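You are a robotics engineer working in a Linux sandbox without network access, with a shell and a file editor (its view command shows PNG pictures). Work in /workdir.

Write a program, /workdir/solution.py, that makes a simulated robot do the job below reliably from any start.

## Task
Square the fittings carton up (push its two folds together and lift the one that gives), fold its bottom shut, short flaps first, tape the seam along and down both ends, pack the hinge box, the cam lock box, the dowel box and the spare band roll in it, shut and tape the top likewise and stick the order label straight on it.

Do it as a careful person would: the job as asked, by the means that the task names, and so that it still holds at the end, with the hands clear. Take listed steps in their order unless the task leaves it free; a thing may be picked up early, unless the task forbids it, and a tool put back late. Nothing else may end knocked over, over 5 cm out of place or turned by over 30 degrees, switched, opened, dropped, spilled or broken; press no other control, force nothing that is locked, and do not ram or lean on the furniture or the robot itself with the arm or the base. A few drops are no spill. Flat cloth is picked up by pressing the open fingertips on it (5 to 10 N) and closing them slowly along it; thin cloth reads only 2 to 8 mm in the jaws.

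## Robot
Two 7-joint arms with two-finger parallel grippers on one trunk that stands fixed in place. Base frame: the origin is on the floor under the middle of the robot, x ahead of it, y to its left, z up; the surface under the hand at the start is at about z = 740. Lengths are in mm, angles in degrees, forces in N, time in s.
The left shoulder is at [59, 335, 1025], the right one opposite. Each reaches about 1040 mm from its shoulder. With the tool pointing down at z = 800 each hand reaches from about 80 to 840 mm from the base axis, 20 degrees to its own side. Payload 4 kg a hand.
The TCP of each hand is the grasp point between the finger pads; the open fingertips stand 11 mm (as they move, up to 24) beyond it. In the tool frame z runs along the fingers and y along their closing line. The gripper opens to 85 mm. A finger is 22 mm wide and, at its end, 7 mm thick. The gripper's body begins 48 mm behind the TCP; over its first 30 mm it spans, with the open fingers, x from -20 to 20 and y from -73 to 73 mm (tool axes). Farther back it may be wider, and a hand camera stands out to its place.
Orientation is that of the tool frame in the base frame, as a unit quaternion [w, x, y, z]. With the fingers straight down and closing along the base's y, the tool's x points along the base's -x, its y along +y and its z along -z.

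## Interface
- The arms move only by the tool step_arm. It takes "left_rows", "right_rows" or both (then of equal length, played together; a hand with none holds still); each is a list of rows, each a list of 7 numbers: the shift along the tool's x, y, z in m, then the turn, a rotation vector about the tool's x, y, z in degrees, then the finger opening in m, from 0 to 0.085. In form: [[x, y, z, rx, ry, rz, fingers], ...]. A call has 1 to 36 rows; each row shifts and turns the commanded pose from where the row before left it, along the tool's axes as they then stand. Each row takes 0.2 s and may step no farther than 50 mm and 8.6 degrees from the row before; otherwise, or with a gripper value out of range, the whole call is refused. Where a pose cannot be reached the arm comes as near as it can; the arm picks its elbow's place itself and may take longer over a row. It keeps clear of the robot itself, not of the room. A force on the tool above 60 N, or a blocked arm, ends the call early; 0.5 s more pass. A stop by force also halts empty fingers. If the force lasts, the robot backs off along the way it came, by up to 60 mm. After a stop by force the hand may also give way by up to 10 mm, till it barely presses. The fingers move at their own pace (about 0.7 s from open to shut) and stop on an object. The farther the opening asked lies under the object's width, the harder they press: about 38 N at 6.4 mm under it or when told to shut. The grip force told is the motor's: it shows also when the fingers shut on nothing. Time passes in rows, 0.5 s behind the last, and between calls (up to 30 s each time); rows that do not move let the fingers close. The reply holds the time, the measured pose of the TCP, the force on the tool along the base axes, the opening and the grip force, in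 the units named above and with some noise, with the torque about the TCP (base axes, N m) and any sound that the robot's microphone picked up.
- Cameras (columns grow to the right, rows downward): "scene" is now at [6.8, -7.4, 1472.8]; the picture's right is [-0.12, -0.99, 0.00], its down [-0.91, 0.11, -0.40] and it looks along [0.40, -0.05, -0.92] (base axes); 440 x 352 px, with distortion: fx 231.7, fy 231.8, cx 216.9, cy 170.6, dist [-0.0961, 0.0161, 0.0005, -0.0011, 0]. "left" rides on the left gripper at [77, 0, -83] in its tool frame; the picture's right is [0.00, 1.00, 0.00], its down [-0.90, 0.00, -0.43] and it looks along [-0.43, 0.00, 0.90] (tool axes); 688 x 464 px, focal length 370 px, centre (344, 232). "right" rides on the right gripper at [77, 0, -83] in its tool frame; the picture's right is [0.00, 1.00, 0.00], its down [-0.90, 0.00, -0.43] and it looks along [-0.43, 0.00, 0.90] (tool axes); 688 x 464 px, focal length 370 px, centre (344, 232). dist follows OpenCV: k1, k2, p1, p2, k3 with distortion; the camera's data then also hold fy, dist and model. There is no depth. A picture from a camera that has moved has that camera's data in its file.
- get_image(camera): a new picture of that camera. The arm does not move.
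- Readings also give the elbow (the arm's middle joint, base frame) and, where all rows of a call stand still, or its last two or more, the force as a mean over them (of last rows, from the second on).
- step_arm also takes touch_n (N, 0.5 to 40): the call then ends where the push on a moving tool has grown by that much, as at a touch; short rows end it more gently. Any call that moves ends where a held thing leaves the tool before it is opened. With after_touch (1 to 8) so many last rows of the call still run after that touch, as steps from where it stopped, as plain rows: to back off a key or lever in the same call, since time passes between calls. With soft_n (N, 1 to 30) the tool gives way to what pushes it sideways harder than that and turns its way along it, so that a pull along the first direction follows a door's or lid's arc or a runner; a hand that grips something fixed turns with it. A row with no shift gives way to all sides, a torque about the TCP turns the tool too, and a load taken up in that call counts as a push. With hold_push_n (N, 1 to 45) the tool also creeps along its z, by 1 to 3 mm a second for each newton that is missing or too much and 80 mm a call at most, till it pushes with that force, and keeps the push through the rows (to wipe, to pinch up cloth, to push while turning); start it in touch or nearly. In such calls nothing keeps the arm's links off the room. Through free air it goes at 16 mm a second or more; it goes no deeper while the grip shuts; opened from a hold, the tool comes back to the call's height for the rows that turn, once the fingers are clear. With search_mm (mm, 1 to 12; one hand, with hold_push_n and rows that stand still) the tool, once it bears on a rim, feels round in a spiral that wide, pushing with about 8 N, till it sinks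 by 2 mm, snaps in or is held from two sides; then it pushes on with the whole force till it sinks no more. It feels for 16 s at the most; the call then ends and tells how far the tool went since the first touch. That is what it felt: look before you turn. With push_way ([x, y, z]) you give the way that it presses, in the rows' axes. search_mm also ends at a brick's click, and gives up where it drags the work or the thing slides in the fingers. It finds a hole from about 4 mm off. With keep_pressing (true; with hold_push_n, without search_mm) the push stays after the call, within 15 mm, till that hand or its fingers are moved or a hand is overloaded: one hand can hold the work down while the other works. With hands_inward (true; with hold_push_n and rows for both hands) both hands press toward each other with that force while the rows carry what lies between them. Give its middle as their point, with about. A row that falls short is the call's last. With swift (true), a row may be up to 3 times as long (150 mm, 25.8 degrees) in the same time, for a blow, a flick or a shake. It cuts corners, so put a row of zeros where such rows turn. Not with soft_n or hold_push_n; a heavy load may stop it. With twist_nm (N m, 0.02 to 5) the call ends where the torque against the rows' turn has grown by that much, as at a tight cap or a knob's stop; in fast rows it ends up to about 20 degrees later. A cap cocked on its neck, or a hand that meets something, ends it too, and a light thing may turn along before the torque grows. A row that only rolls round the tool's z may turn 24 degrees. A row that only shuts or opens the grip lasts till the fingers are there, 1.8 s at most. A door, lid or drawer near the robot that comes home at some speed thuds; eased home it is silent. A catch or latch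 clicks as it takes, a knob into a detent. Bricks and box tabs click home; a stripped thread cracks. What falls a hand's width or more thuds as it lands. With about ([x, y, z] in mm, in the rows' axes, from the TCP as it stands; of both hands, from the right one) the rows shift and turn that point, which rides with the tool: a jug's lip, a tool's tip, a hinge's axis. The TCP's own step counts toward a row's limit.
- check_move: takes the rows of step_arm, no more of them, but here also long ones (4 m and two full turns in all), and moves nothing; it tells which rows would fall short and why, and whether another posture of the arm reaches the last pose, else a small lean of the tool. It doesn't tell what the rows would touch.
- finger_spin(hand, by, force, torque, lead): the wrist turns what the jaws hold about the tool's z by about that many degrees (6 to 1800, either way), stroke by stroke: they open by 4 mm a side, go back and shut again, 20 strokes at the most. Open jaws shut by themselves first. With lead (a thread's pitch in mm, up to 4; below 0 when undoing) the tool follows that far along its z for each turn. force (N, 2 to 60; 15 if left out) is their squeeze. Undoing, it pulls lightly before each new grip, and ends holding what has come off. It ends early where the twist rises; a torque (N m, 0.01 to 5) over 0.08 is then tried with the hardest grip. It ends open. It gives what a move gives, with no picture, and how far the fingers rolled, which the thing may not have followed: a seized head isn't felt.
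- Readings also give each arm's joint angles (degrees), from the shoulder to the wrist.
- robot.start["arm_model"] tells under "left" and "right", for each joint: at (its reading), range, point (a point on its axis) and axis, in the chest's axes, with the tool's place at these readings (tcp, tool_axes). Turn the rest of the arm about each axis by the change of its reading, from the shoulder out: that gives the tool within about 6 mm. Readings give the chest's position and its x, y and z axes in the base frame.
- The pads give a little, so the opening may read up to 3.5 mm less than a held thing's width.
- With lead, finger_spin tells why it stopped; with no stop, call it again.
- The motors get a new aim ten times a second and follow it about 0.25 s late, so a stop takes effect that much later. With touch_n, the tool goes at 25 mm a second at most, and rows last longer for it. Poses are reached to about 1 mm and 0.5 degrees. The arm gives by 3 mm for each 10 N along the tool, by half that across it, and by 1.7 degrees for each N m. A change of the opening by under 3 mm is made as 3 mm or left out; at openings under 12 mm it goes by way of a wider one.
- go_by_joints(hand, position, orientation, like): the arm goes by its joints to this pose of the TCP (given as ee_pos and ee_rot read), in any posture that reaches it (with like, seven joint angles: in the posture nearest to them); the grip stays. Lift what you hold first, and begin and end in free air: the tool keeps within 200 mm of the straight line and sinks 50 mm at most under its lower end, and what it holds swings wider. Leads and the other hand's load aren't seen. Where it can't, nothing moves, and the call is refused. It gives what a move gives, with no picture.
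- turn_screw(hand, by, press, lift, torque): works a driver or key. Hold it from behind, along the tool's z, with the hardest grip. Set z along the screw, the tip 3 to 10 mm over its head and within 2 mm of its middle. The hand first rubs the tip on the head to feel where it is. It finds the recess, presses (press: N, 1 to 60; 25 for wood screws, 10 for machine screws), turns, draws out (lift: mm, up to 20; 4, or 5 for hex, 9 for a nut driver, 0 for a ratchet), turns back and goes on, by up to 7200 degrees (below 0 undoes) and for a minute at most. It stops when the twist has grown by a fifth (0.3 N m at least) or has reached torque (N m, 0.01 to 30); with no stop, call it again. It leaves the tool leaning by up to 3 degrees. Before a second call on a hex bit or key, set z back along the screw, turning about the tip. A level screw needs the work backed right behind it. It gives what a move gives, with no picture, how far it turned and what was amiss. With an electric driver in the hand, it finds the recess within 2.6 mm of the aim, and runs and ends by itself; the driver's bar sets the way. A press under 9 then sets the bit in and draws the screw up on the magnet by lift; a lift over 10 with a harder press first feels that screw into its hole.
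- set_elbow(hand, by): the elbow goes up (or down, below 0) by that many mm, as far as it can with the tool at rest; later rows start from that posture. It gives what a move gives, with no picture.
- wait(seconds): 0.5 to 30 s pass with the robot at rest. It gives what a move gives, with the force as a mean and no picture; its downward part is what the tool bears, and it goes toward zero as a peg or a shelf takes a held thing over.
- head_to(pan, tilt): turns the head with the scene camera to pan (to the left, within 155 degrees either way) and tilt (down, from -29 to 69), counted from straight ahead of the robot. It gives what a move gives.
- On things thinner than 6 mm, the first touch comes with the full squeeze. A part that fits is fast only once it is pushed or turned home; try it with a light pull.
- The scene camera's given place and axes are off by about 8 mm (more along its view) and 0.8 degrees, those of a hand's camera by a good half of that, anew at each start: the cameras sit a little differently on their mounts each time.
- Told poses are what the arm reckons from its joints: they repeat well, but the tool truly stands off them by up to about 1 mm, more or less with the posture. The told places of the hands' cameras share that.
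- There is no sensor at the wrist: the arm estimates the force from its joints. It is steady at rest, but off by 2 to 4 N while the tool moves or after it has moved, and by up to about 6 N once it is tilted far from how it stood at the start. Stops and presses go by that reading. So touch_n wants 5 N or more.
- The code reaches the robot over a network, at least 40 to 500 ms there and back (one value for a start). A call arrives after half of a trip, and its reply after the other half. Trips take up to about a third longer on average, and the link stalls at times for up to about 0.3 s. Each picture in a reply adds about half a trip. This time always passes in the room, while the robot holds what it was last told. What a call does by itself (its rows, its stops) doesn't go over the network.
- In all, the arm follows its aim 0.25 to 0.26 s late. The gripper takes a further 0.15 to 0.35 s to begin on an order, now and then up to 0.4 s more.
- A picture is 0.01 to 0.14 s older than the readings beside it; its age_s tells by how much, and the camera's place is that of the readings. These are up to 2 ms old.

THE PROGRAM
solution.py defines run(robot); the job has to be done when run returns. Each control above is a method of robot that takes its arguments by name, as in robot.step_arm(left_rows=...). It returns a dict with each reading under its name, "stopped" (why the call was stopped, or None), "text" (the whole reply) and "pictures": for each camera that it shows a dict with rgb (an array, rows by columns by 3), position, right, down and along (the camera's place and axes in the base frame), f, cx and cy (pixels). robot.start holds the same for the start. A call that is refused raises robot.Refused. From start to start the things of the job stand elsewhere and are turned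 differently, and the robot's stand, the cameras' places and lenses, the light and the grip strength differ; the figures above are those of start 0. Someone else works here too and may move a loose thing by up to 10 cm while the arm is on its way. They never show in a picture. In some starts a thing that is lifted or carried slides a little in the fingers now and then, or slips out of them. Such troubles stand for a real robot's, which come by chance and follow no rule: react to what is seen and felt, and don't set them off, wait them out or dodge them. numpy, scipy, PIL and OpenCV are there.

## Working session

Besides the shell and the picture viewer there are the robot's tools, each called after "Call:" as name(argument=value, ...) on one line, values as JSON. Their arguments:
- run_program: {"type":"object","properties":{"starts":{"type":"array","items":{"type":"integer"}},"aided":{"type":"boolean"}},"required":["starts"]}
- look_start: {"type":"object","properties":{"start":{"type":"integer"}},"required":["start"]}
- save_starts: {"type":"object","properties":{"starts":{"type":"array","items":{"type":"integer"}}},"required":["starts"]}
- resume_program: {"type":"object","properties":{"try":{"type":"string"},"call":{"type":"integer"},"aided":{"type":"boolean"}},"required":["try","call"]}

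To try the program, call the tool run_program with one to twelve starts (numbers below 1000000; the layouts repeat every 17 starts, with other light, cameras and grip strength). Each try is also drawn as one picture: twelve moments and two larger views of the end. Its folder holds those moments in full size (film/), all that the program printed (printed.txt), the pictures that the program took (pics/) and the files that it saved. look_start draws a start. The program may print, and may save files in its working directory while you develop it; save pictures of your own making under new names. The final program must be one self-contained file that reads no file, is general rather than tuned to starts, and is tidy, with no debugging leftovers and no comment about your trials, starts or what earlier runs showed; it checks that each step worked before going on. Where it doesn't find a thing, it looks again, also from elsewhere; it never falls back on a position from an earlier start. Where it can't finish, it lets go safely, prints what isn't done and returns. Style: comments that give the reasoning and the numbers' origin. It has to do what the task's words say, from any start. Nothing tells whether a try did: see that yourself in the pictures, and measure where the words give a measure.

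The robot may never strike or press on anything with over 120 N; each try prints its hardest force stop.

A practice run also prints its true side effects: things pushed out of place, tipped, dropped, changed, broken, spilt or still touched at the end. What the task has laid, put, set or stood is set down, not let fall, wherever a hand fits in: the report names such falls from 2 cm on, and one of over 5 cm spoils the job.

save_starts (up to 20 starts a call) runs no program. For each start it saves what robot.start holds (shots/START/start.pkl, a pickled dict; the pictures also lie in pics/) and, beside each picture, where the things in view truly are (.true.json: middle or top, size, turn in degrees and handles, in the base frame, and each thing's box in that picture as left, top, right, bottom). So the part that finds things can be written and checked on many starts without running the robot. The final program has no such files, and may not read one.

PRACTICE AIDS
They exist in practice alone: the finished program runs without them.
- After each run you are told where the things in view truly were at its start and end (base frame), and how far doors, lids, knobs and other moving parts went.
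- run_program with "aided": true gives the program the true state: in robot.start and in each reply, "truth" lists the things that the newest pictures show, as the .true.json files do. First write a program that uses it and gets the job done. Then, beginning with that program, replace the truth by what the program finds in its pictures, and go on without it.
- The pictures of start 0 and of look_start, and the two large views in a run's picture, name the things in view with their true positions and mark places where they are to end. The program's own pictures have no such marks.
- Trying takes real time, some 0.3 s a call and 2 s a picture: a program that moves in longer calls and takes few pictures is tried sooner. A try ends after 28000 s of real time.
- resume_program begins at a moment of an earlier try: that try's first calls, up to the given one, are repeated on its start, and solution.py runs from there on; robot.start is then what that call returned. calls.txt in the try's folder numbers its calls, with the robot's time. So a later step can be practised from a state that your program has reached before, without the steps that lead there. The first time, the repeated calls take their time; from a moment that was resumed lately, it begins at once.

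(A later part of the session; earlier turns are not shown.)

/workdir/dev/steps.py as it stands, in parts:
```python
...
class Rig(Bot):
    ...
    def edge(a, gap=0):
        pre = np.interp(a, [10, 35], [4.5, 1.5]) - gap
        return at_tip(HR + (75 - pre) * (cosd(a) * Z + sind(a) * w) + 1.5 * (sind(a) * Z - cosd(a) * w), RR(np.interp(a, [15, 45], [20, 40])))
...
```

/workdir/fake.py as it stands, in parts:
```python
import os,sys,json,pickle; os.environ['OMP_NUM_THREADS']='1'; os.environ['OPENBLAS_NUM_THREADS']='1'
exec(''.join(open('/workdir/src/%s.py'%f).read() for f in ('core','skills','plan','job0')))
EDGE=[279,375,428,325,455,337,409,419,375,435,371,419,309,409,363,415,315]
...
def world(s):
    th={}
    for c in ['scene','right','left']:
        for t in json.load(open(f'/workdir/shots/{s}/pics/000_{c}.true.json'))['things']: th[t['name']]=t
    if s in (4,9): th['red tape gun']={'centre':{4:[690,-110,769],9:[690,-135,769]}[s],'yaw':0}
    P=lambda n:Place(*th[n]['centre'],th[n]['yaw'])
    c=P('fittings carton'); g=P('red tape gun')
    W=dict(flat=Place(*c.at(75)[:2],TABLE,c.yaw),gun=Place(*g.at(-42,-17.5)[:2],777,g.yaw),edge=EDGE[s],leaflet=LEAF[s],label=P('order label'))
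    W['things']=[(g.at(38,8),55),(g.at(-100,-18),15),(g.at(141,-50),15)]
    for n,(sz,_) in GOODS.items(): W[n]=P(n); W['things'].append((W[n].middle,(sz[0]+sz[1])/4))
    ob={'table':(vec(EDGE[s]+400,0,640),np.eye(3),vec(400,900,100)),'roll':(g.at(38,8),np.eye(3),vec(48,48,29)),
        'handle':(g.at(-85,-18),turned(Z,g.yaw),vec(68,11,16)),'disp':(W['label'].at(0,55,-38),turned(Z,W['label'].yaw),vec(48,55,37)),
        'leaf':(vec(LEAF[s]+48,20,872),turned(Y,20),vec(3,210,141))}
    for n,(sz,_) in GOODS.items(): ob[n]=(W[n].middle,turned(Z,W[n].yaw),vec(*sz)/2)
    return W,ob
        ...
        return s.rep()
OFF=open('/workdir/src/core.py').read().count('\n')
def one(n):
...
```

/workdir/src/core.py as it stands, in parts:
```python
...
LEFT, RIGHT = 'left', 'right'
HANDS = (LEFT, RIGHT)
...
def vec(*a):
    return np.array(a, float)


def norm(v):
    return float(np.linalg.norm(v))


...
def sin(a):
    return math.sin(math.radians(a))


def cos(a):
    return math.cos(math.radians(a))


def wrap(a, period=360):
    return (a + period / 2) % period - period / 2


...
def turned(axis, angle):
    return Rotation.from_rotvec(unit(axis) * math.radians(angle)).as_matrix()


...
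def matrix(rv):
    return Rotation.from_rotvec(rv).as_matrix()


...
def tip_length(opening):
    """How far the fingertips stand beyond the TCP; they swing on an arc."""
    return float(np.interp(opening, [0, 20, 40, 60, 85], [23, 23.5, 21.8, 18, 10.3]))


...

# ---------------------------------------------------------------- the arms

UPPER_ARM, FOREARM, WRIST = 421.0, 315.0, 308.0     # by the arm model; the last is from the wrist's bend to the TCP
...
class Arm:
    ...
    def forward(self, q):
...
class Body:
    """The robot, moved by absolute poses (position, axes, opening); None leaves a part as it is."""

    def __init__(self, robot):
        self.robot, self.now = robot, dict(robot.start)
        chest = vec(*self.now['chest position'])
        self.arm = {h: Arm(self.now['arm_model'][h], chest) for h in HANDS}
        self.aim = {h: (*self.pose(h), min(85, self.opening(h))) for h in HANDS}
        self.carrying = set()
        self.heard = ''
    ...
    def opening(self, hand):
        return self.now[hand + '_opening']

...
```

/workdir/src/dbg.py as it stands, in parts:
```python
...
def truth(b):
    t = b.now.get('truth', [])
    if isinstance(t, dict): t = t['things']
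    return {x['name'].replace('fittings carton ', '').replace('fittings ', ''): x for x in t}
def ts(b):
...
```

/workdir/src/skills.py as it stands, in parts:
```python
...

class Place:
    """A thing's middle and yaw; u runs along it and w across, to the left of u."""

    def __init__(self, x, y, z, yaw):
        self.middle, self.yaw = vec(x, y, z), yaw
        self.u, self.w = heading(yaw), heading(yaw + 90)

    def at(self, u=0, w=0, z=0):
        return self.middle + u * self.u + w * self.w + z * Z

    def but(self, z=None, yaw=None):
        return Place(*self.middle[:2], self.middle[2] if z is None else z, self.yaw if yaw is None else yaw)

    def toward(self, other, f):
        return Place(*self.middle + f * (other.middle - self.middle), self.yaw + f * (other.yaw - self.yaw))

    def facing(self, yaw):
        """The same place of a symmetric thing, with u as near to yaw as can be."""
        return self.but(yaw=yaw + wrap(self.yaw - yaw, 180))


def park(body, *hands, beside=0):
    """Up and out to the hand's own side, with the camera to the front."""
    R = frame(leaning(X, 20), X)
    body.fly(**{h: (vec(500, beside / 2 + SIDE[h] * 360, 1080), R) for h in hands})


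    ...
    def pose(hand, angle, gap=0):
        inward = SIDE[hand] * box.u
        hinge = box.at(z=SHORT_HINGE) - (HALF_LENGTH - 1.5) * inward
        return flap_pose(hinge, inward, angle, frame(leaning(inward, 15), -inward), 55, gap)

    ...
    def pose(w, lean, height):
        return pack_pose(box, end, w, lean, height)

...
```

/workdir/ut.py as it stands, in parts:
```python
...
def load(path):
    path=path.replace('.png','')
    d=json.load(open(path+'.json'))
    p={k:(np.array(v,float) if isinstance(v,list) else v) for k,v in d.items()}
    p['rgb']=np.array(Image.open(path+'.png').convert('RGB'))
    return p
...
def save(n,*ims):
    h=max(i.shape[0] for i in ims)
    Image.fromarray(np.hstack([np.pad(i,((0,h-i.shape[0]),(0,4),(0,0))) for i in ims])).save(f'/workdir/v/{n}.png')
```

View /workdir/v/a.png

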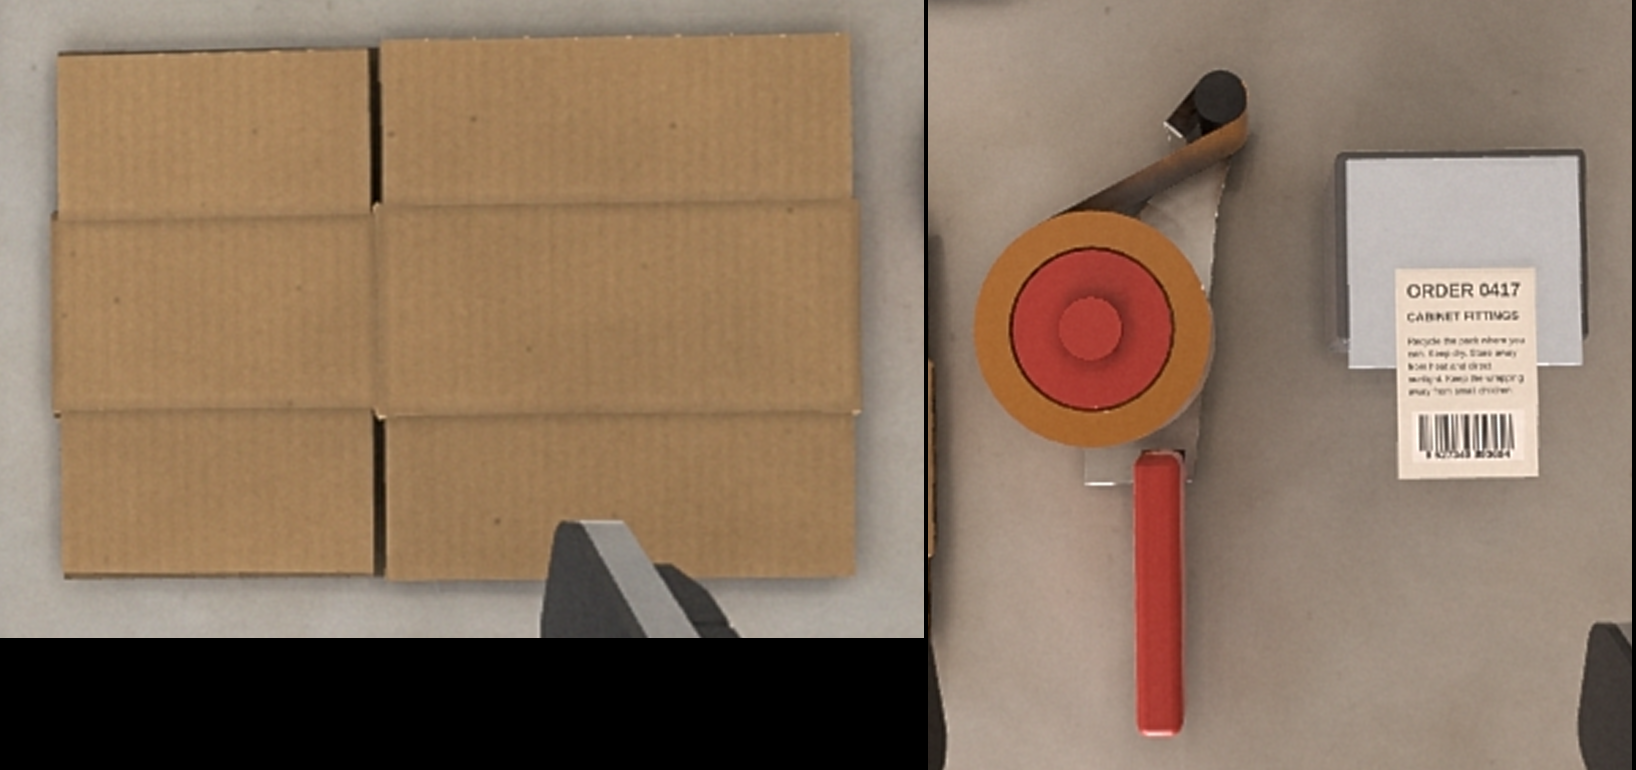

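```bash
cd /workdir; python3 - <<'E'
import re
s=open('src/skills.py').read()
i=s.index('class Place:'); j=s.index('def park(')
place=s[i:j]
s=s[:i]+s[j:]
open('src/skills.py','w').write(s)
c=open('src/core.py').read()
c=c.replace('''# ---------------------------------------------------------------- the arms
''',place+'''# ---------------------------------------------------------------- the arms
''')
open('src/core.py','w').write(c)
E
cat > src/eyes.py <<'E'


# ---------------------------------------------------------------- seeing

def block(u, w, z):
    """The corners of a box, from its three spans."""
    return np.array([(a, b, c) for a in u for b in w for c in z], float)


def drum(u, w, radius, z):
    return np.array([(u + radius * cos(a), w + radius * sin(a), c) for c in z for a in range(0, 360, 15)])


# With the table balanced to grey, a colour is told by a = (R - G) / sum and b = (G - B) / sum, which shade
# leaves alone. Each has a test on a, b and the brightness over the table's, and a mix of R, G and B that falls
# off at its edge.
COLOURS = {
    'brown': (lambda a, b, v: (a > .03) & (b > .045) & (a < 1.7 * b), (1, 0, -1)),
    'orange': (lambda a, b, v: (a + b > .22) & (a > .1), (1, 0, -1)),
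    'blue': (lambda a, b, v: (a + b < -.13) & (b < -.05), (-1, 0, 1)),
    'green': (lambda a, b, v: (a < -.06) & (b > .01), (-1, 1, 0)),
    'yellow': (lambda a, b, v: (b > .12) & (a < .5 * b) & (a > -.02), (0, 1, -1)),
    'white': (lambda a, b, v: (v > 1.16) & (a + b < .04), (1, 0, 0)),
}


class Model:
    """A thing's looks: convex solids of one colour about its middle, which may hang on further
    values with a likely spread. It looks the same again after turning by period."""

    def __init__(self, colour, solids, period=180, values=(), spread=()):
        self.colour, self.period, self.values, self.spread = colour, period, vec(*values), vec(*spread)
        self.solids = solids if callable(solids) else lambda: solids

    def at(self, place, values=None):
        axes = np.array([place.u, place.w, Z])
        return [place.middle + s @ axes for s in self.solids(*(self.values if values is None else values))]


class View:
    """A picture and its camera; error is how that camera is shifted (mm) and turned (degrees) on its mount."""

    def __init__(self, name, picture, error):
        self.name, self.error = name, error
        self.rgb = np.asarray(picture['rgb'], np.float32)
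        self.position = vec(*picture['position'])
        self.axes = np.array([picture[k] for k in ('right', 'down', 'along')], float)
        self.focal = vec(picture['f'], picture.get('fy', picture['f']))
        self.centre, self.lens = vec(picture['cx'], picture['cy']), picture.get('dist')
        self.hidden = np.zeros(self.rgb.shape[:2], np.uint8)
        self.masks = {}

    def local(self, points):
        return ((points - self.position) @ self.axes.T - self.error[:3]) @ matrix(np.radians(self.error[3:]))

    def project(self, points):
        local = self.local(points)
        p = np.clip(local[..., :2] / np.maximum(local[..., 2:], 5), -20, 20)
        if self.lens is not None:
            k1, k2, p1, p2, k3 = self.lens
            r = np.minimum((p * p).sum(-1, keepdims=True), 2.5)
            p = p * (1 + r * (k1 + r * (k2 + r * k3)) + 2 * p @ [[p2], [p1]]) + r * (p2, p1)
        return self.centre + self.focal * p

    def read(self, image, pixels, outside=0):
        """The image's values at these pixels."""
        flat = pixels.reshape(-1, 2).astype(np.float32)
        flat = np.pad(flat, ((0, 256 - len(flat) % 256), (0, 0))).reshape(-1, 256, 2)
        values = cv2.remap(image, flat, None, cv2.INTER_LINEAR, borderValue=(outside,) * 3)
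        return values.reshape(-1, *image.shape[2:])[:pixels.size // 2].reshape(pixels.shape[:-1] + image.shape[2:])

    def draw(self, solids, grow=0):
        mask = np.zeros_like(self.hidden)
        for solid in solids:
            if self.local(solid)[:, 2].min() > 5:
                cv2.fillConvexPoly(mask, cv2.convexHull(np.int32(self.project(solid) * 8)), 1, shift=3)
        return cv2.dilate(mask, np.ones((2 * grow + 1,) * 2, np.uint8))

    def mask(self, colour):
        if colour not in self.masks:
            r, g, b = np.moveaxis(cv2.GaussianBlur(self.rgb, (0, 0), .7), 2, 0)
            total = r + g + b + .05
            self.masks[colour] = np.float32(COLOURS[colour][0]((r - g) / total, (g - b) / total, total / 3))
        return self.masks[colour]

    def edges(self, solids, colour, reach, hidden):
        """Looks for the solids' outline, up to reach mm off where they would show.

        Returns for each find its two corners and share between them, the pixel and the normal;
        and how many places were looked at."""
        ends, shares, normals, first = [], [], [], 0
        for solid in solids:
            pixels = self.project(solid)
            hull = cv2.convexHull(np.float32(pixels), returnPoints=False)[:, 0]
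            for i, j in zip(hull, np.roll(hull, -1)):
                side = pixels[j] - pixels[i]
                n = min(int(norm(side) / 5 + .6), 150)
                ends += [(first + i, first + j)] * n
                shares += [(k + .5) / n for k in range(n)]
                normals += [vec(side[1], -side[0]) / max(norm(side), 1)] * n
            first += len(solid)
        ends, shares, normals = np.reshape(ends, (-1, 2)).astype(int), vec(*shares)[:, None], np.reshape(normals, (-1, 2))
        corners = np.vstack(solids)
        points = corners[ends[:, 0]] * (1 - shares) + corners[ends[:, 1]] * shares
        pixels = self.project(points)
        depth = np.maximum(self.local(points)[:, 2], 40)
        span = np.maximum(reach * self.focal[0] / depth, 1.5)[:, None]
        keep = (self.read(self.draw(solids), pixels + 2 * normals) == 0) & (self.read(hidden, pixels, 1) == 0)
        ends, shares, normals, pixels, span = (a[keep] for a in (ends, shares, normals, pixels, span))
        steps = np.arange(-1 * math.ceil(span.max(initial=2)) - 3, span.max(initial=2) + 3.1, .5)
        lines = pixels[:, None] + steps[:, None] * normals[:, None]
        level = self.read(self.rgb @ np.float32(COLOURS[colour][1]), lines)
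        inside, covered = self.read(self.mask(colour), lines), self.read(hidden, lines, 1)
        # Four samples are two pixels: about the cameras' blur.
        fall = sum(np.roll(level, k, 1) - np.roll(level, -k, 1) for k in (1, 2, 3, 4)) / 4
        likely = np.maximum(np.roll(inside, 3, 1), np.roll(inside, 6, 1)) > .4
        likely &= (np.roll(covered, -4, 1) == 0) & (abs(steps) <= span) & (fall > .06)
        likely &= (fall >= np.roll(fall, 1, 1)) & (fall >= np.roll(fall, -1, 1))
        best = np.argmax(likely * fall * (1 - .4 * abs(steps) / span), 1)
        rows = np.flatnonzero(likely[np.arange(len(best)), best])
        before, peak, after = (fall[rows, best[rows] + k] for k in (-1, 0, 1))
        off = steps[best[rows]] + .25 * (after - before) / (2 * peak - before - after + 1e-6)
        return (ends[rows], shares[rows], pixels[rows] + off[:, None] * normals[rows], normals[rows]), len(best)


def search(model, views, hidden, spots, height):
    """The few places among spots that have the model's colour within its outline and not around it."""
    solids = model.solids(*model.values)
    rims = [(s + np.roll(s, k, 0)) / 2 for s in solids for k in ((0, 1, 2, 4) if len(s) <= 8 else (0,))]
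    middles = [s.mean(0) for s in solids for _ in ((0, 1, 2, 4) if len(s) <= 8 else (0,))]
    inner = np.vstack([m + (r - m) * .85 for r, m in zip(rims, middles)])
    outer = np.vstack([r + 14 * (r - m) * (1, 1, 0) / (np.linalg.norm((r - m)[:, :2], axis=1, keepdims=True) + 1)
                       for r, m in zip(rims, middles)])
    points = np.vstack([inner[::len(inner) // 48 + 1], outer[::len(outer) // 48 + 1]])
    kernel = np.ones((7, 7), np.uint8)
    maps = [(cv2.morphologyEx(v.mask(model.colour), cv2.MORPH_CLOSE, kernel) * 2 - 1) * (1 - h) for v, h in zip(views, hidden)]
    spots = np.c_[spots, np.full(len(spots), height)]
    spots = spots[sum(v.read(cv2.dilate(m, kernel, iterations=3), v.project(spots)) > 0 for v, m in zip(views, maps)) > 0]
    weights = np.repeat([1, -.6], len(points) // 2)
    found = []
    for yaw in np.arange(0, model.period, 10 if len(spots) else 360):
        placed = spots[:, None] + points @ turned(Z, yaw).T
        scores = sum(v.read(m, v.project(placed)) @ weights for v, m in zip(views, maps))
        found += [(scores[k], Place(*spots[k], yaw)) for k in np.argsort(-scores)[:6]]
    places = []
    for _, place in sorted(found, key=lambda f: -f[0]):
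        if all(norm(place.middle - p.middle) > 25 or abs(wrap(place.yaw - p.yaw, model.period)) > 25 for p in places):
            places.append(place)
    return places[:3]


def fit(model, place, views, hidden, errors=(), reaches=(14, 8, 4, 3)):
    """Draws the model onto its edges in the views; errors are those of cameras, to be found along with it.

    Returns the place, the model's values, and which share of the outline was found, of how many looks."""
    n = 3 + len(model.values)
    x = np.concatenate([place.middle[:2], [place.yaw], model.values, *errors])
    # The cameras are told to be some 5 mm and 0.5 degrees off.
    prior = np.concatenate([x[:n], np.zeros(6 * len(errors))])
    spread = np.concatenate([[100, 100, 40], model.spread, *[[5, 5, 5, .5, .5, .5]] * len(errors)])

    def solids(x):
        for k, error in enumerate(errors):
            error[:] = x[n + 6 * k:][:6]
        return model.at(Place(x[0], x[1], place.middle[2], x[2]), x[3:n])

    def misses(x, finds):
        corners = np.vstack(solids(x))
        return np.concatenate([((v.project(corners[ends[:, 0]] * (1 - share) + corners[ends[:, 1]] * share) - pixel)
                                * normal).sum(1) for v, ((ends, share, pixel, normal), _) in zip(views, finds)])

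    for reach in reaches:
        finds = [v.edges(solids(x), model.colour, reach, h) for v, h in zip(views, hidden)]
        for scale in (reach / 3, reach / 5):
            weight = 1 / np.sqrt(1 + (misses(x, finds) / scale) ** 2) / 2
            x = least_squares(lambda x: np.r_[misses(x, finds) * weight, (x - prior) / spread], x,
                              diff_step=None, x_scale=spread, method='lm', max_nfev=3 * len(x) + 3).x
    looks = sum(count for _, count in finds)
    share = (abs(misses(x, finds)) < 1.5).sum() / max(looks, 1)
    return Place(x[0], x[1], place.middle[2], x[2]), x[3:n], share, looks


def robot_solids(body):
    """Rough shapes of both arms, for what they hide."""
    solids = []
    for h in HANDS:
        (p, R), half = body.pose(h), body.opening(h) / 2
        parts = [block((-54, 40), (-60, 60), (-135, -50)), block((40, 97), (-47, 47), (-167, -84))]
        for s in (-1, 1):
            parts += [block((-13, 13), (s * half, s * (half + 11)), (-28, tip_length(2 * half) + 1)),
                      block((-20, 20), (s * (half - 2), s * (42 + .75 * half)), (-52, -24))]
        solids += [p + part @ R.T for part in parts]
        joints = [*body.arm[h].forward(body.joints(h))[2][[1, 3, 5]], p - 130 * R[:, 2]]
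        ball = block((-42, 42), (-42, 42), (-42, 42))
        solids += [a + f * (b - a) + ball for a, b in zip(joints, joints[1:]) for f in np.linspace(0, 1, 9)]
    return solids
E
cat > vt.py <<'E'
import os; os.environ['OMP_NUM_THREADS']='1'; os.environ['OPENBLAS_NUM_THREADS']='1'
import glob,json,time,sys,pickle
from ut import load,save
exec(''.join(open('/workdir/src/%s.py'%f).read() for f in ('core','eyes')))
def mk(f,errs,grey=None):
    p=load(f); n=f.split('_')[-1][:-4]; v=View(n,p,errs[n]); v.file=f
    if n!='scene':
        R=np.column_stack([-.9*v.axes[1]-.43*v.axes[2],v.axes[0],-.43*v.axes[1]+.9*v.axes[2]]); P=v.position-R@vec(77,0,-83); half=42.5
        parts=[]
        for s in (-1,1): parts += [block((-13, 13), (s * half, s * (half + 11)), (-28, tip_length(2 * half) + 1)),block((-20, 20), (s * (half - 2), s * (42 + .75 * half)), (-52, -24))]
        e=v.error; v.error=np.zeros(6); v.hidden=v.draw([P+q@R.T for q in parts],12); v.error=e
    g=np.mgrid[470:730:10,-500:550:10].reshape(2,-1).T; uv=v.project(np.c_[g,np.full(len(g),740)]); ok=v.read(v.hidden,uv,1)==0
    px=v.read(v.rgb,uv)[ok]+1; s=(px[:,0]-px[:,2])/px.sum(1); px=px[(abs(s-.05)<.075)&(px.sum(1)>200)]
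    v.rgb/=np.median(px,0); return v
def show(v,solids,colour=None,s=1,reach=3):
    im=cv2.resize(np.uint8(np.clip(v.rgb*140,0,255)),None,fx=s,fy=s,interpolation=cv2.INTER_CUBIC)
    im[cv2.resize(v.hidden,None,fx=s,fy=s)>0]//=2
    for q in solids: cv2.polylines(im,[cv2.convexHull(np.int32(((v.project(q)+.5)*s-.5)*8))],True,(0,255,255),1,cv2.LINE_AA,3)
    if colour:
        for p in v.edges(solids,colour,reach,v.hidden)[0][2]: cv2.circle(im,tuple(np.int32(((p+.5)*s-.5)*8)),8,(255,0,255),-1,cv2.LINE_AA,3)
    return im
E
cat > t1.py <<'E'
from vt import *
def flat(a=185,b=182,c=123,d=119.5,z=12):
    return [block((-35,a),(-48,48),(0,z)),block((-32,b),(-c,c),(0,z)),block((-a,-35),(-44,44),(0,z-3)),block((-b,-38),(-d,d),(0,z-3))]
for d in sorted(glob.glob('runs/043_*')):
    T=json.load(open(d+'/truth.json')); errs={n:np.zeros(6) for n in ('scene',LEFT,RIGHT)}
    fs=sorted(glob.glob(d+'/pics/*.png')); V=[mk(f,errs) for f in fs[3:-1]]
    c=T['carton']; tr=Place(*Place(*c['centre'],c['yaw']).at(75)[:2],740,c['yaw'])
    t=time.time(); M=Model('brown',flat,360,(185,182,123,119.5,12),(1e-3,)*5 if len(sys.argv)<2 else (3,3,3,3,3))
    spots=np.mgrid[350:900:12,-500:600:12].reshape(2,-1).T
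    ps=search(M,V[:1],[V[0].hidden],spots,740); t1=time.time()-t
    p=ps[0].facing(-90); p=fit(M,p,V[:1],[V[0].hidden])[0]; p0=p
    p,val,share,looks=fit(M,p,V,[v.hidden for v in V],list(errs.values()),(25,14,8,4,3))
    print(d[9:],'search',(ps[0].middle-tr.middle)[:2].round(),wrap(ps[0].yaw-tr.yaw,180),'scene',(p0.middle-tr.middle)[:2].round(),'cal',(p.middle-tr.middle)[:2].round(1),round(p.yaw-tr.yaw,1),val.round(1),round(share,2),looks,'t %.1f %.1f'%(t1,time.time()-t))
    print('    ',*[e.round(1) for e in errs.values()])
    pickle.dump(errs,open(d+'/errs.pkl','wb'))
    if d.endswith('t8'): save('a',show(V[3],M.at(p),'brown'),show(V[6],M.at(p),'brown'))
E
python3 t1.py
```

```text
start0 search [ 9. -5.] 0.0 scene [ 9. -5.] cal [ 1.2 -0.6] 0.3 [185.  182.  123.  119.5  12. ] 0.81 1031 t 0.8 1.4
     [-1.1  2.2  2.3 -0.4 -0.2  0.1] [-3.  -3.9  0.6 -0.4  0.6  0.5] [  2.5 -10.2  10.8  -0.3  -0.6  -0.2]
start1 search [ 7. 26.] 3.0 scene [ 9. 21.] cal [1.5 1.2] 0.3 [185.  182.  123.  119.5  12. ] 0.79 1102 t 0.9 1.5
     [ 4.2  1.6  0.9 -0.3  0.8 -0.1] [-1.5  6.7  7.5  0.3 -0.1 -0.5] [-1.4 -7.  -4.1 -0.8  0.6 -0.3]
start12 search [ -9. -10.] 0.0 scene [-13.  -6.] cal [-0.4  0.4] -0.0 [185.  182.  123.  119.5  12. ] 0.88 1065 t 0.7 1.2
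     [-1.7 -3.   0.3  0.5 -0.3  0.1] [ 1.8 -2.1 -2.5 -0.7  0.   0.8] [-1.9 -6.7  5.5 -0.4  0.2  0.9]
start13 search [ -7. -16.] 5.0 scene [ -9. -13.] cal [-0.5 -1.1] -0.0 [185.  182.  123.  119.5  12. ] 0.84 1022 t 0.9 1.4
     [-2.6 -1.8 -0.9  0.3 -0.5  0.2] [-0.9 -6.3  4.2 -0.4  0.6  0.3] [ 0.1 -6.5  5.8 -1.   0.4  0.3]
start15 search [ -2. -12.] -3.0 scene [  1. -14.] cal [-0.5  0.7] 0.0 [185.  182.  123.  119.5  12. ] 0.87 1087 t 0.9 1.4
     [-3.6  0.3 -1.1 -0.  -0.6 -0. ] [ 4.8 -4.7  0.2 -0.1  0.5  0.6] [-3.3 -9.8  8.3 -1.   0.3 -0.3]
start4 search [-12. -13.] 3.0 scene [-17. -11.] cal [-1.4  0. ] -0.2 [185.  182.  123.  119.5  12. ] 0.87 1065 t 0.9 1.4
     [-2.4 -2.8 -0.4  0.5 -0.4  0.2] [-8.3 -7.9  8.3 -0.3  0.3 -0. ] [-0.8 -6.  10.3 -0.9  0.3 -0.1]
start8 search [  6. -11.] 2.0 scene [10. -3.] cal [ 0.7 -1. ] -0.4 [185.  182.  123.  119.5  12. ] 0.81 1076 t 0.6 1.1
     [-0.6  2.5 -1.  -0.3 -0.1  0.2] [ 1.  -4.7 -2.7 -0.2  0.5  0.2] [-2.8 -5.2  2.5 -0.6  0.1 -0.1]
start9 search [18. 17.] 4.0 scene [22.  9.] cal [0.1 0.6] 0.4 [185.  182.  123.  119.5  12. ] 0.84 1055 t 0.9 1.5
     [ 1.8  4.  -1.7 -0.6  0.2 -0. ] [-4.3 -6.6 -1.4 -0.6  0.8  0.1] [  0.4 -11.5   1.4  -1.4   0.7   0.1]
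```

```bash
cd /workdir; python3 t1.py free | cut -c1-150 | sed 's/search.*cal/cal/'
```

```text
start0 cal [ 1.3 -0.6] 0.6 [185.3 181.5 124.1 122.1   9.6] 0.9 1031 t 0.8 1.4
     [-1.   2.5  2.5 -0.4 -0.2  0.1] [ 1.4 -0.4 -0.9  0.   0.   0.2] [-0.  -9.3 10.5 -0.1 -0.3  0. ]
start1 cal [2.7 0.8] 0.4 [184.6 181.2 123.3 121.1   6.6] 0.87 1181 t 1.0 1.6
     [ 4.5  1.4  3.2 -0.4  0.8 -0.1] [-2.2  3.1 13.3  0.1  0.  -0.3] [ 0.6 -6.7  2.3 -0.6  0.4 -0.3]
start12 cal [0.3 0.2] 0.1 [185.5 181.7 124.1 122.    8.8] 0.98 1073 t 0.7 1.2
     [-1.6 -2.7  0.6  0.5 -0.3  0. ] [ 5.2  2.2 -3.6 -0.1 -0.4  0.6] [ 0.4 -3.1  5.9  0.2 -0.1  0.9]
start13 cal [ 0.5 -1.5] 0.1 [185.1 181.4 123.9 121.7   8. ] 0.89 1076 t 0.8 1.3
     [-2.5 -1.7 -0.1  0.3 -0.5  0.2] [ 4.5 -2.5  5.4  0.1 -0.1  0.1] [ 3.2 -5.6  8.6 -0.7  0.   0.3]
start15 cal [-0.1  0.4] 0.1 [184.8 181.1 123.9 121.4   9.9] 0.97 1080 t 0.8 1.4
     [-3.5  0.7 -0.7 -0.1 -0.6 -0.1] [ 8.  -0.  -0.6  0.4  0.2  0.4] [-2.6 -6.5  8.5 -0.5  0.2 -0.3]
start4 cal [-0.7 -0.3] -0.1 [184.6 180.7 123.5 121.1   9.1] 0.91 1144 t 0.9 1.4
     [-2.3 -2.6  0.4  0.5 -0.4  0.2] [-3.4 -3.8  9.3  0.2 -0.2 -0.2] [-0.  -3.6 12.6 -0.5  0.2 -0.1]
start8 cal [ 1.  -0.9] -0.2 [185.4 181.5 124.  121.8   9.5] 0.92 1070 t 0.7 1.3
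     [-0.6  2.7 -0.6 -0.3 -0.1  0.2] [ 2.6 -1.  -4.2  0.3  0.3  0.1] [-1.6 -2.2  2.5 -0.1 -0.1 -0.1]
start9 cal [2.1 0.3] 0.4 [184.3 180.7 123.7 121.1   4.5] 0.88 1169 t 0.8 1.4
     [ 1.9  4.3 -0.1 -0.7  0.3  0. ] [-0.7 -4.8  5.2 -0.2  0.3 -0. ] [ 2.9 -8.7  7.6 -0.8  0.4  0.1]
```

View /workdir/v/a.png

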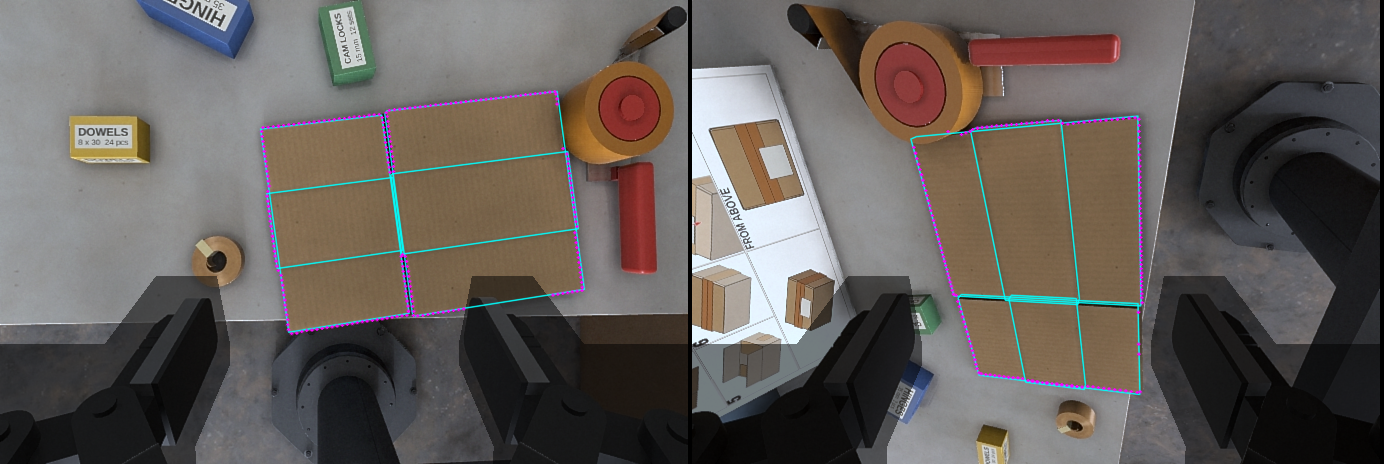

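```bash
cd /workdir; cat > t2.py <<'E'
from vt import *
def sheet(u,w,z): return np.array([(a,b,c) for a,c in zip(u,z) for b in w],float)
def flat(a=185,b=182,c=123,d=119.5):
    return [sheet((-35,a),(-48,48),(12.5,12.5)),sheet((-32,b),(-c,c),(12.5,12.5)),sheet((-a,-35),(-44,44),(7,12.2)),sheet((-b,-38),(-d,d),(7,12.2))]
G={'hinge box':('blue',110,55,35),'cam lock box':('green',80,50,30),'dowel box':('yellow',70,45,32)}
MS={n:Model(c,[block((-l/2,l/2),(-w/2,w/2),(0,h))]) for n,(c,l,w,h) in G.items()}
MS['spare band roll']=Model('brown',[drum(0,0,27.5,(0,22))],10)
MS['red tape gun']=Model('orange',lambda a,b,r,c,d,e,f,g,z0,z1,z2: [drum(a,b,r,(z0,z2)),block((c,d),(e,f),(g,z1))],360,(38,8,54,-153,-18,-29,-7,8,6,50,56),(1e-3,)*11 if 'gun' not in sys.argv else (5,)*11)
MS['order label']=Model('white',[sheet((-30,30),(-45,45),(75,75))],180)
E={}
for d in sorted(glob.glob('runs/043_*')):
    T=json.load(open(d+'/truth.json')); errs={n:np.zeros(6) for n in ('scene',LEFT,RIGHT)}
    fs=sorted(glob.glob(d+'/pics/*.png')); V=[mk(f,errs) for f in fs[3:-1]+fs[:2]]
    c=T['carton']; tr=Place(*Place(*c['centre'],c['yaw']).at(75)[:2],740,c['yaw'])
    M=Model('brown',flat,360,(185,182,123,119.5),(1e-3,)*4 if 'free' not in sys.argv else (3,3,3,3))
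    W=V if 'all' in sys.argv else V[:7]
    p,val,share,looks=fit(M,tr,W,[v.hidden for v in W],list(errs.values()),(25,14,8,4,3))
    print(d[9:],'cal',(p.middle-tr.middle)[:2].round(1),round(p.yaw-tr.yaw,1),val.round(1),round(share,2),*[e.round(1) for e in list(errs.values())[1:]])
    pickle.dump(errs,open(d+'/errs.pkl','wb'))
    for n,m in MS.items():
        t=Place(*T[n]['centre'][:2],740,T[n]['yaw'])
        for k,v in enumerate(V):
            q,val,share,looks=fit(m,t,[v],[v.hidden],(),(6,4,3))
            if looks>(15 if k==0 else 30) and share>.6: E.setdefault((n,'scene' if k==0 else 'hand'),[]).append([*(q.middle-t.middle)[:2],q.yaw-t.yaw,share])
        if 'gun' in sys.argv and 'gun' in n: print('   gun',fit(m,t,V,[v.hidden for v in V],(),(8,5,4,3))[1].round(1))
for k,e in sorted(E.items()): e=np.array(e); print(k,len(e),'mean',e.mean(0).round(2),'sd',e.std(0)[:3].round(1),'max',abs(e).max(0)[:3].round(1))
E
python3 t2.py free all gun; python3 t2.py all
```

```text
start0 cal [ 0.5 -0.3] 0.5 [186.7 182.8 124.5 122.4] 0.92 [ 0.2 -0.2 -4.8 -0.1  0.1  0.2] [-1.6 -5.4  6.7  0.2 -0.   0.1]
   gun [  38.5    8.8   54.1 -150.9  -20.7  -29.    -7.8   16.     7.4   42.8
   55.3]
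start1 cal [0.  1.1] 0.1 [186.6 182.9 124.7 122. ] 0.88 [-2.7  4.6  3.9 -0.  -0.  -0.1] [ 1.2  0.4 -6.8 -0.1  0.3 -0.1]
   gun [  38.7    8.6   54.3 -150.2  -21.5  -28.9   -7.7   16.     6.3   42.5
   54.3]
start12 cal [-1.   0.2] 0.0 [186.9 183.1 124.6 122.2] 0.96 [ 5.5  3.  -8.8 -0.2 -0.5  0.6] [-1.2  3.3  0.5  0.8  0.1  0.9]
   gun [  38.3    8.3   53.9 -150.2  -21.2  -27.5   -8.8   16.2    6.7   46.3
   56.1]
start13 cal [-1.3 -1. ] -0.0 [186.7 183.  124.7 122.4] 0.94 [ 2.3 -0.7 -1.5  0.1  0.1  0.3] [ 4.   0.2  2.3 -0.2 -0.1  0.2]
   gun [  38.6    7.8   53.7 -151.2  -20.5  -24.6  -11.1   15.1    7.1   51.8
   56.6]
start15 cal [-1.2  0.6] 0.1 [186.4 182.6 124.5 121.9] 0.97 [ 6.9  1.3 -5.   0.4  0.2  0.4] [-3.7 -2.1  4.2 -0.1  0.4 -0.4]
   gun [  38.5    8.7   53.8 -150.2  -21.3  -28.6   -8.2   16.3    6.5   43.6
   54.9]
start4 cal [-2.1 -0. ] -0.2 [186.  182.1 124.2 121.4] 0.96 [-6.3 -3.   4.6  0.1  0.1 -0. ] [ 2.5  2.   7.8  0.  -0.  -0.2]
   gun [  38.6    8.7   53.9 -150.6  -21.   -28.8   -7.9   16.4    6.5   42.2
   54.7]
start8 cal [-0.  -0.4] -0.2 [186.8 182.7 124.4 121.7] 0.93 [ 2.6 -0.1 -8.4  0.2  0.2  0.1] [-3.   1.9 -1.4  0.2  0.1 -0.1]
   gun [  38.7    8.8   54.1 -151.   -20.7  -28.7   -8.1   16.1    6.9   43.3
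   54.9]
start9 cal [-0.5  0.3] 0.3 [185.8 182.  124.  121.2] 0.95 [-0.5 -3.7 -5.  -0.4  0.3  0.1] [ 3.6 -3.  -1.6 -0.5  0.4  0.1]
   gun [  38.1    8.8   54.  -150.4  -20.7  -26.3  -10.5   13.2    6.7   47.1
   54.5]
('cam lock box', 'hand') 32 mean [-0.58  0.08  0.1   0.94] sd [0.8 1.1 0.4] max [2.  2.3 1.1]
('cam lock box', 'scene') 1 mean [ 5.82  0.49 -0.3   0.94] sd [0. 0. 0.] max [5.8 0.5 0.3]
('dowel box', 'hand') 24 mean [-0.62  0.06 -0.07  0.9 ] sd [0.7 0.8 0.3] max [2.  2.5 0.6]
('hinge box', 'hand') 34 mean [-0.16 -0.26 -0.16  0.88] sd [1.2 0.8 0.5] max [2.7 2.  1.1]
('hinge box', 'scene') 3 mean [ 4.74  0.25 -1.12  0.82] sd [0.7 1.7 0.7] max [5.8 2.1 2.1]
('order label', 'hand') 13 mean [-0.53 -0.89 -0.54  0.98] sd [0.9 0.7 0.5] max [1.8 2.3 1.4]
('order label', 'scene') 3 mean [-2.68  2.62  0.11  0.96] sd [3.  4.4 0.8] max [6.9 6.7 1.1]
('red tape gun', 'hand') 41 mean [-1.8   1.41  0.05  0.82] sd [1.5 1.6 0.9] max [5.  4.8 2.3]
('red tape gun', 'scene') 8 mean [-1.08  2.52  0.23  0.99] sd [1.7 2.4 0.4] max [5.1 7.2 1.1]
('spare band roll', 'hand') 9 mean [-0.12 -0.19  0.16  0.84] sd [0.7 0.4 0.8] max [1.3 0.9 1.4]
start0 cal [ 1.4 -0.7] 0.3 [185.  182.  123.  119.5] 0.82 [ 0.1  2.6 -3.5  0.2  0.2  0.3] [-1.  -4.   9.3  0.4 -0.1  0.2]
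start1 cal [-0.3  1.4] 0.3 [185.  182.  123.  119.5] 0.81 [-2.2  6.3  6.6  0.2 -0.1 -0. ] [ 1.6  2.9 -4.   0.1  0.3 -0.2]
start12 cal [-0.9 -0.4] 0.1 [185.  182.  123.  119.5] 0.81 [ 8.3  6.3 -7.2  0.1 -0.7  0.5] [ 0.1  2.   4.7  0.6 -0.1  0.8]
start13 cal [-2.2 -0.7] 0.3 [185.  182.  123.  119.5] 0.8 [1.2 1.  0.9 0.3 0.2 0.1] [ 1.8  2.7  4.7  0.   0.2 -0.3]
start15 cal [0.  0.5] -0.1 [185.  182.  123.  119.5] 0.83 [ 7.2  2.8 -4.2  0.6  0.2  0.4] [-2.7 -2.2  6.  -0.2  0.3 -0.3]
start4 cal [-2.3  0.3] -0.2 [185.  182.  123.  119.5] 0.89 [-4.8 -4.   6.1  0.  -0.1 -0. ] [ 0.6  4.1  8.8  0.2  0.1 -0.4]
start8 cal [ 0.8 -0.5] -0.5 [185.  182.  123.  119.5] 0.8 [ 0.   2.6 -6.1  0.5  0.5  0.2] [-1.1  1.8  1.3  0.2 -0.1 -0. ]
start9 cal [-0.6  0.4] 0.3 [185.  182.  123.  119.5] 0.93 [-0.7 -3.2 -3.7 -0.3  0.4  0. ] [ 3.7 -2.5 -0.2 -0.5  0.3  0. ]
('cam lock box', 'hand') 32 mean [-0.67 -0.6   0.16  0.92] sd [1.1 1.  0.5] max [2.5 2.4 1.4]
('cam lock box', 'scene') 1 mean [ 5.71 -0.8  -0.28  0.94] sd [0. 0. 0.] max [5.7 0.8 0.3]
('dowel box', 'hand') 24 mean [-0.76 -0.53 -0.01  0.88] sd [1.3 0.9 0.4] max [3.7 2.1 1. ]
('hinge box', 'hand') 32 mean [-0.54 -0.77 -0.15  0.88] sd [1.7 1.  0.6] max [4.4 2.9 1.9]
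('hinge box', 'scene') 3 mean [ 4.99 -0.7  -1.11  0.82] sd [1.8 1.8 0.6] max [7.5 3.2 2. ]
('order label', 'hand') 13 mean [-0.97  0.28 -0.43  0.98] sd [1.4 0.7 0.5] max [3.1 1.2 1.4]
('order label', 'scene') 3 mean [-2.04  2.83 -0.11  0.96] sd [2.9 4.8 0.8] max [6.2 7.3 1.2]
('red tape gun', 'hand') 27 mean [-2.02  1.68  1.6   0.73] sd [1.  1.7 2.8] max [3.4 8.  7.4]
('red tape gun', 'scene') 8 mean [-1.43  2.17  0.58  0.86] sd [1.6 2.4 1.2] max [5.2 7.4 1.8]
('spare band roll', 'hand') 9 mean [-0.05 -0.78  0.19  0.87] sd [1.4 0.7 0.9] max [2.8 2.1 1.6]
```

```bash
cd /workdir
cat > lay.py <<'E'
from vt import *
EDGE=[279,375,428,325,455,337,409,419,375,435,371,419,309,409,363,415,315]
LEAF=[733,825,845,778,915,778,872,825,825,890,805,880,740,805,833,853,783]
ims=[]
for s in range(17):
    th={}
    for c in ['scene','right','left']:
        for t in json.load(open(f'shots/{s}/pics/000_{c}.true.json'))['things']: th[t['name']]=t
    if s in (4,9): th['red tape gun']={'centre':{4:[711,-133,769],9:[663,-151,769]}[s],'yaw':{4:-5,9:-9}[s]}
    im=np.full((240,400,3),255,np.uint8); px=lambda P:np.int32(np.c_[(650-P[:,1])/3.1,(980-P[:,0])/3.1])
    def dr(n,sol,col):
        p=Place(*th[n]['centre'],th[n]['yaw'])
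        for q in sol: cv2.fillConvexPoly(im,cv2.convexHull(px(p.middle+q@np.array([p.u,p.w,Z]))),col)
    for x in range(300,1000,100): cv2.line(im,*px(np.array([[x,700],[x,-700]])),(225,225,225)); cv2.putText(im,str(x),tuple(px(np.array([[x,650]]))[0]),0,.3,(0,0,0))
    for y in range(-600,700,200): cv2.line(im,*px(np.array([[200,y],[1000,y]])),(225,225,225) if y else (150,150,150))
    dr('fittings carton',[block((-111,261),(-124,124),(0,))],(190,150,100)); dr('fittings carton',[block((-111,261),(-48,48),(0,))],(160,120,70))
    for n,(l,w,c) in {'hinge box':(110,55,(0,0,200)),'cam lock box':(80,50,(0,150,0)),'dowel box':(70,45,(220,200,0))}.items(): dr(n,[block((-l/2,l/2),(-w/2,w/2),(0,))],c)
    dr('spare band roll',[drum(0,0,28,(0,))],(150,90,30)); dr('red tape gun',[drum(38,8,54,(0,)),block((-151,-20),(-29,-8),(0,)),drum(141,-50,13,(0,))],(220,40,0))
    dr('order label',[block((-53,53),(3,98),(0,))],(100,100,120)); dr('order label',[block((-30,30),(-45,45),(0,))],(200,200,230))
    cv2.line(im,*px(np.array([[EDGE[s],700],[EDGE[s],-700]])),(0,0,0)); cv2.line(im,*px(np.array([[LEAF[s],230],[LEAF[s],-190]])),(0,0,0),2); cv2.putText(im,str(s),(370,15),0,.5,(0,0,0))
    ims.append(im)
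ims+=[np.full_like(im,255)]*3
Image=__import__('PIL.Image').Image; Image.fromarray(np.vstack([np.hstack(ims[k:k+4]) for k in range(0,20,4)])).save('v/a.png')
E
python3 lay.py
```

```text
(no output)
```

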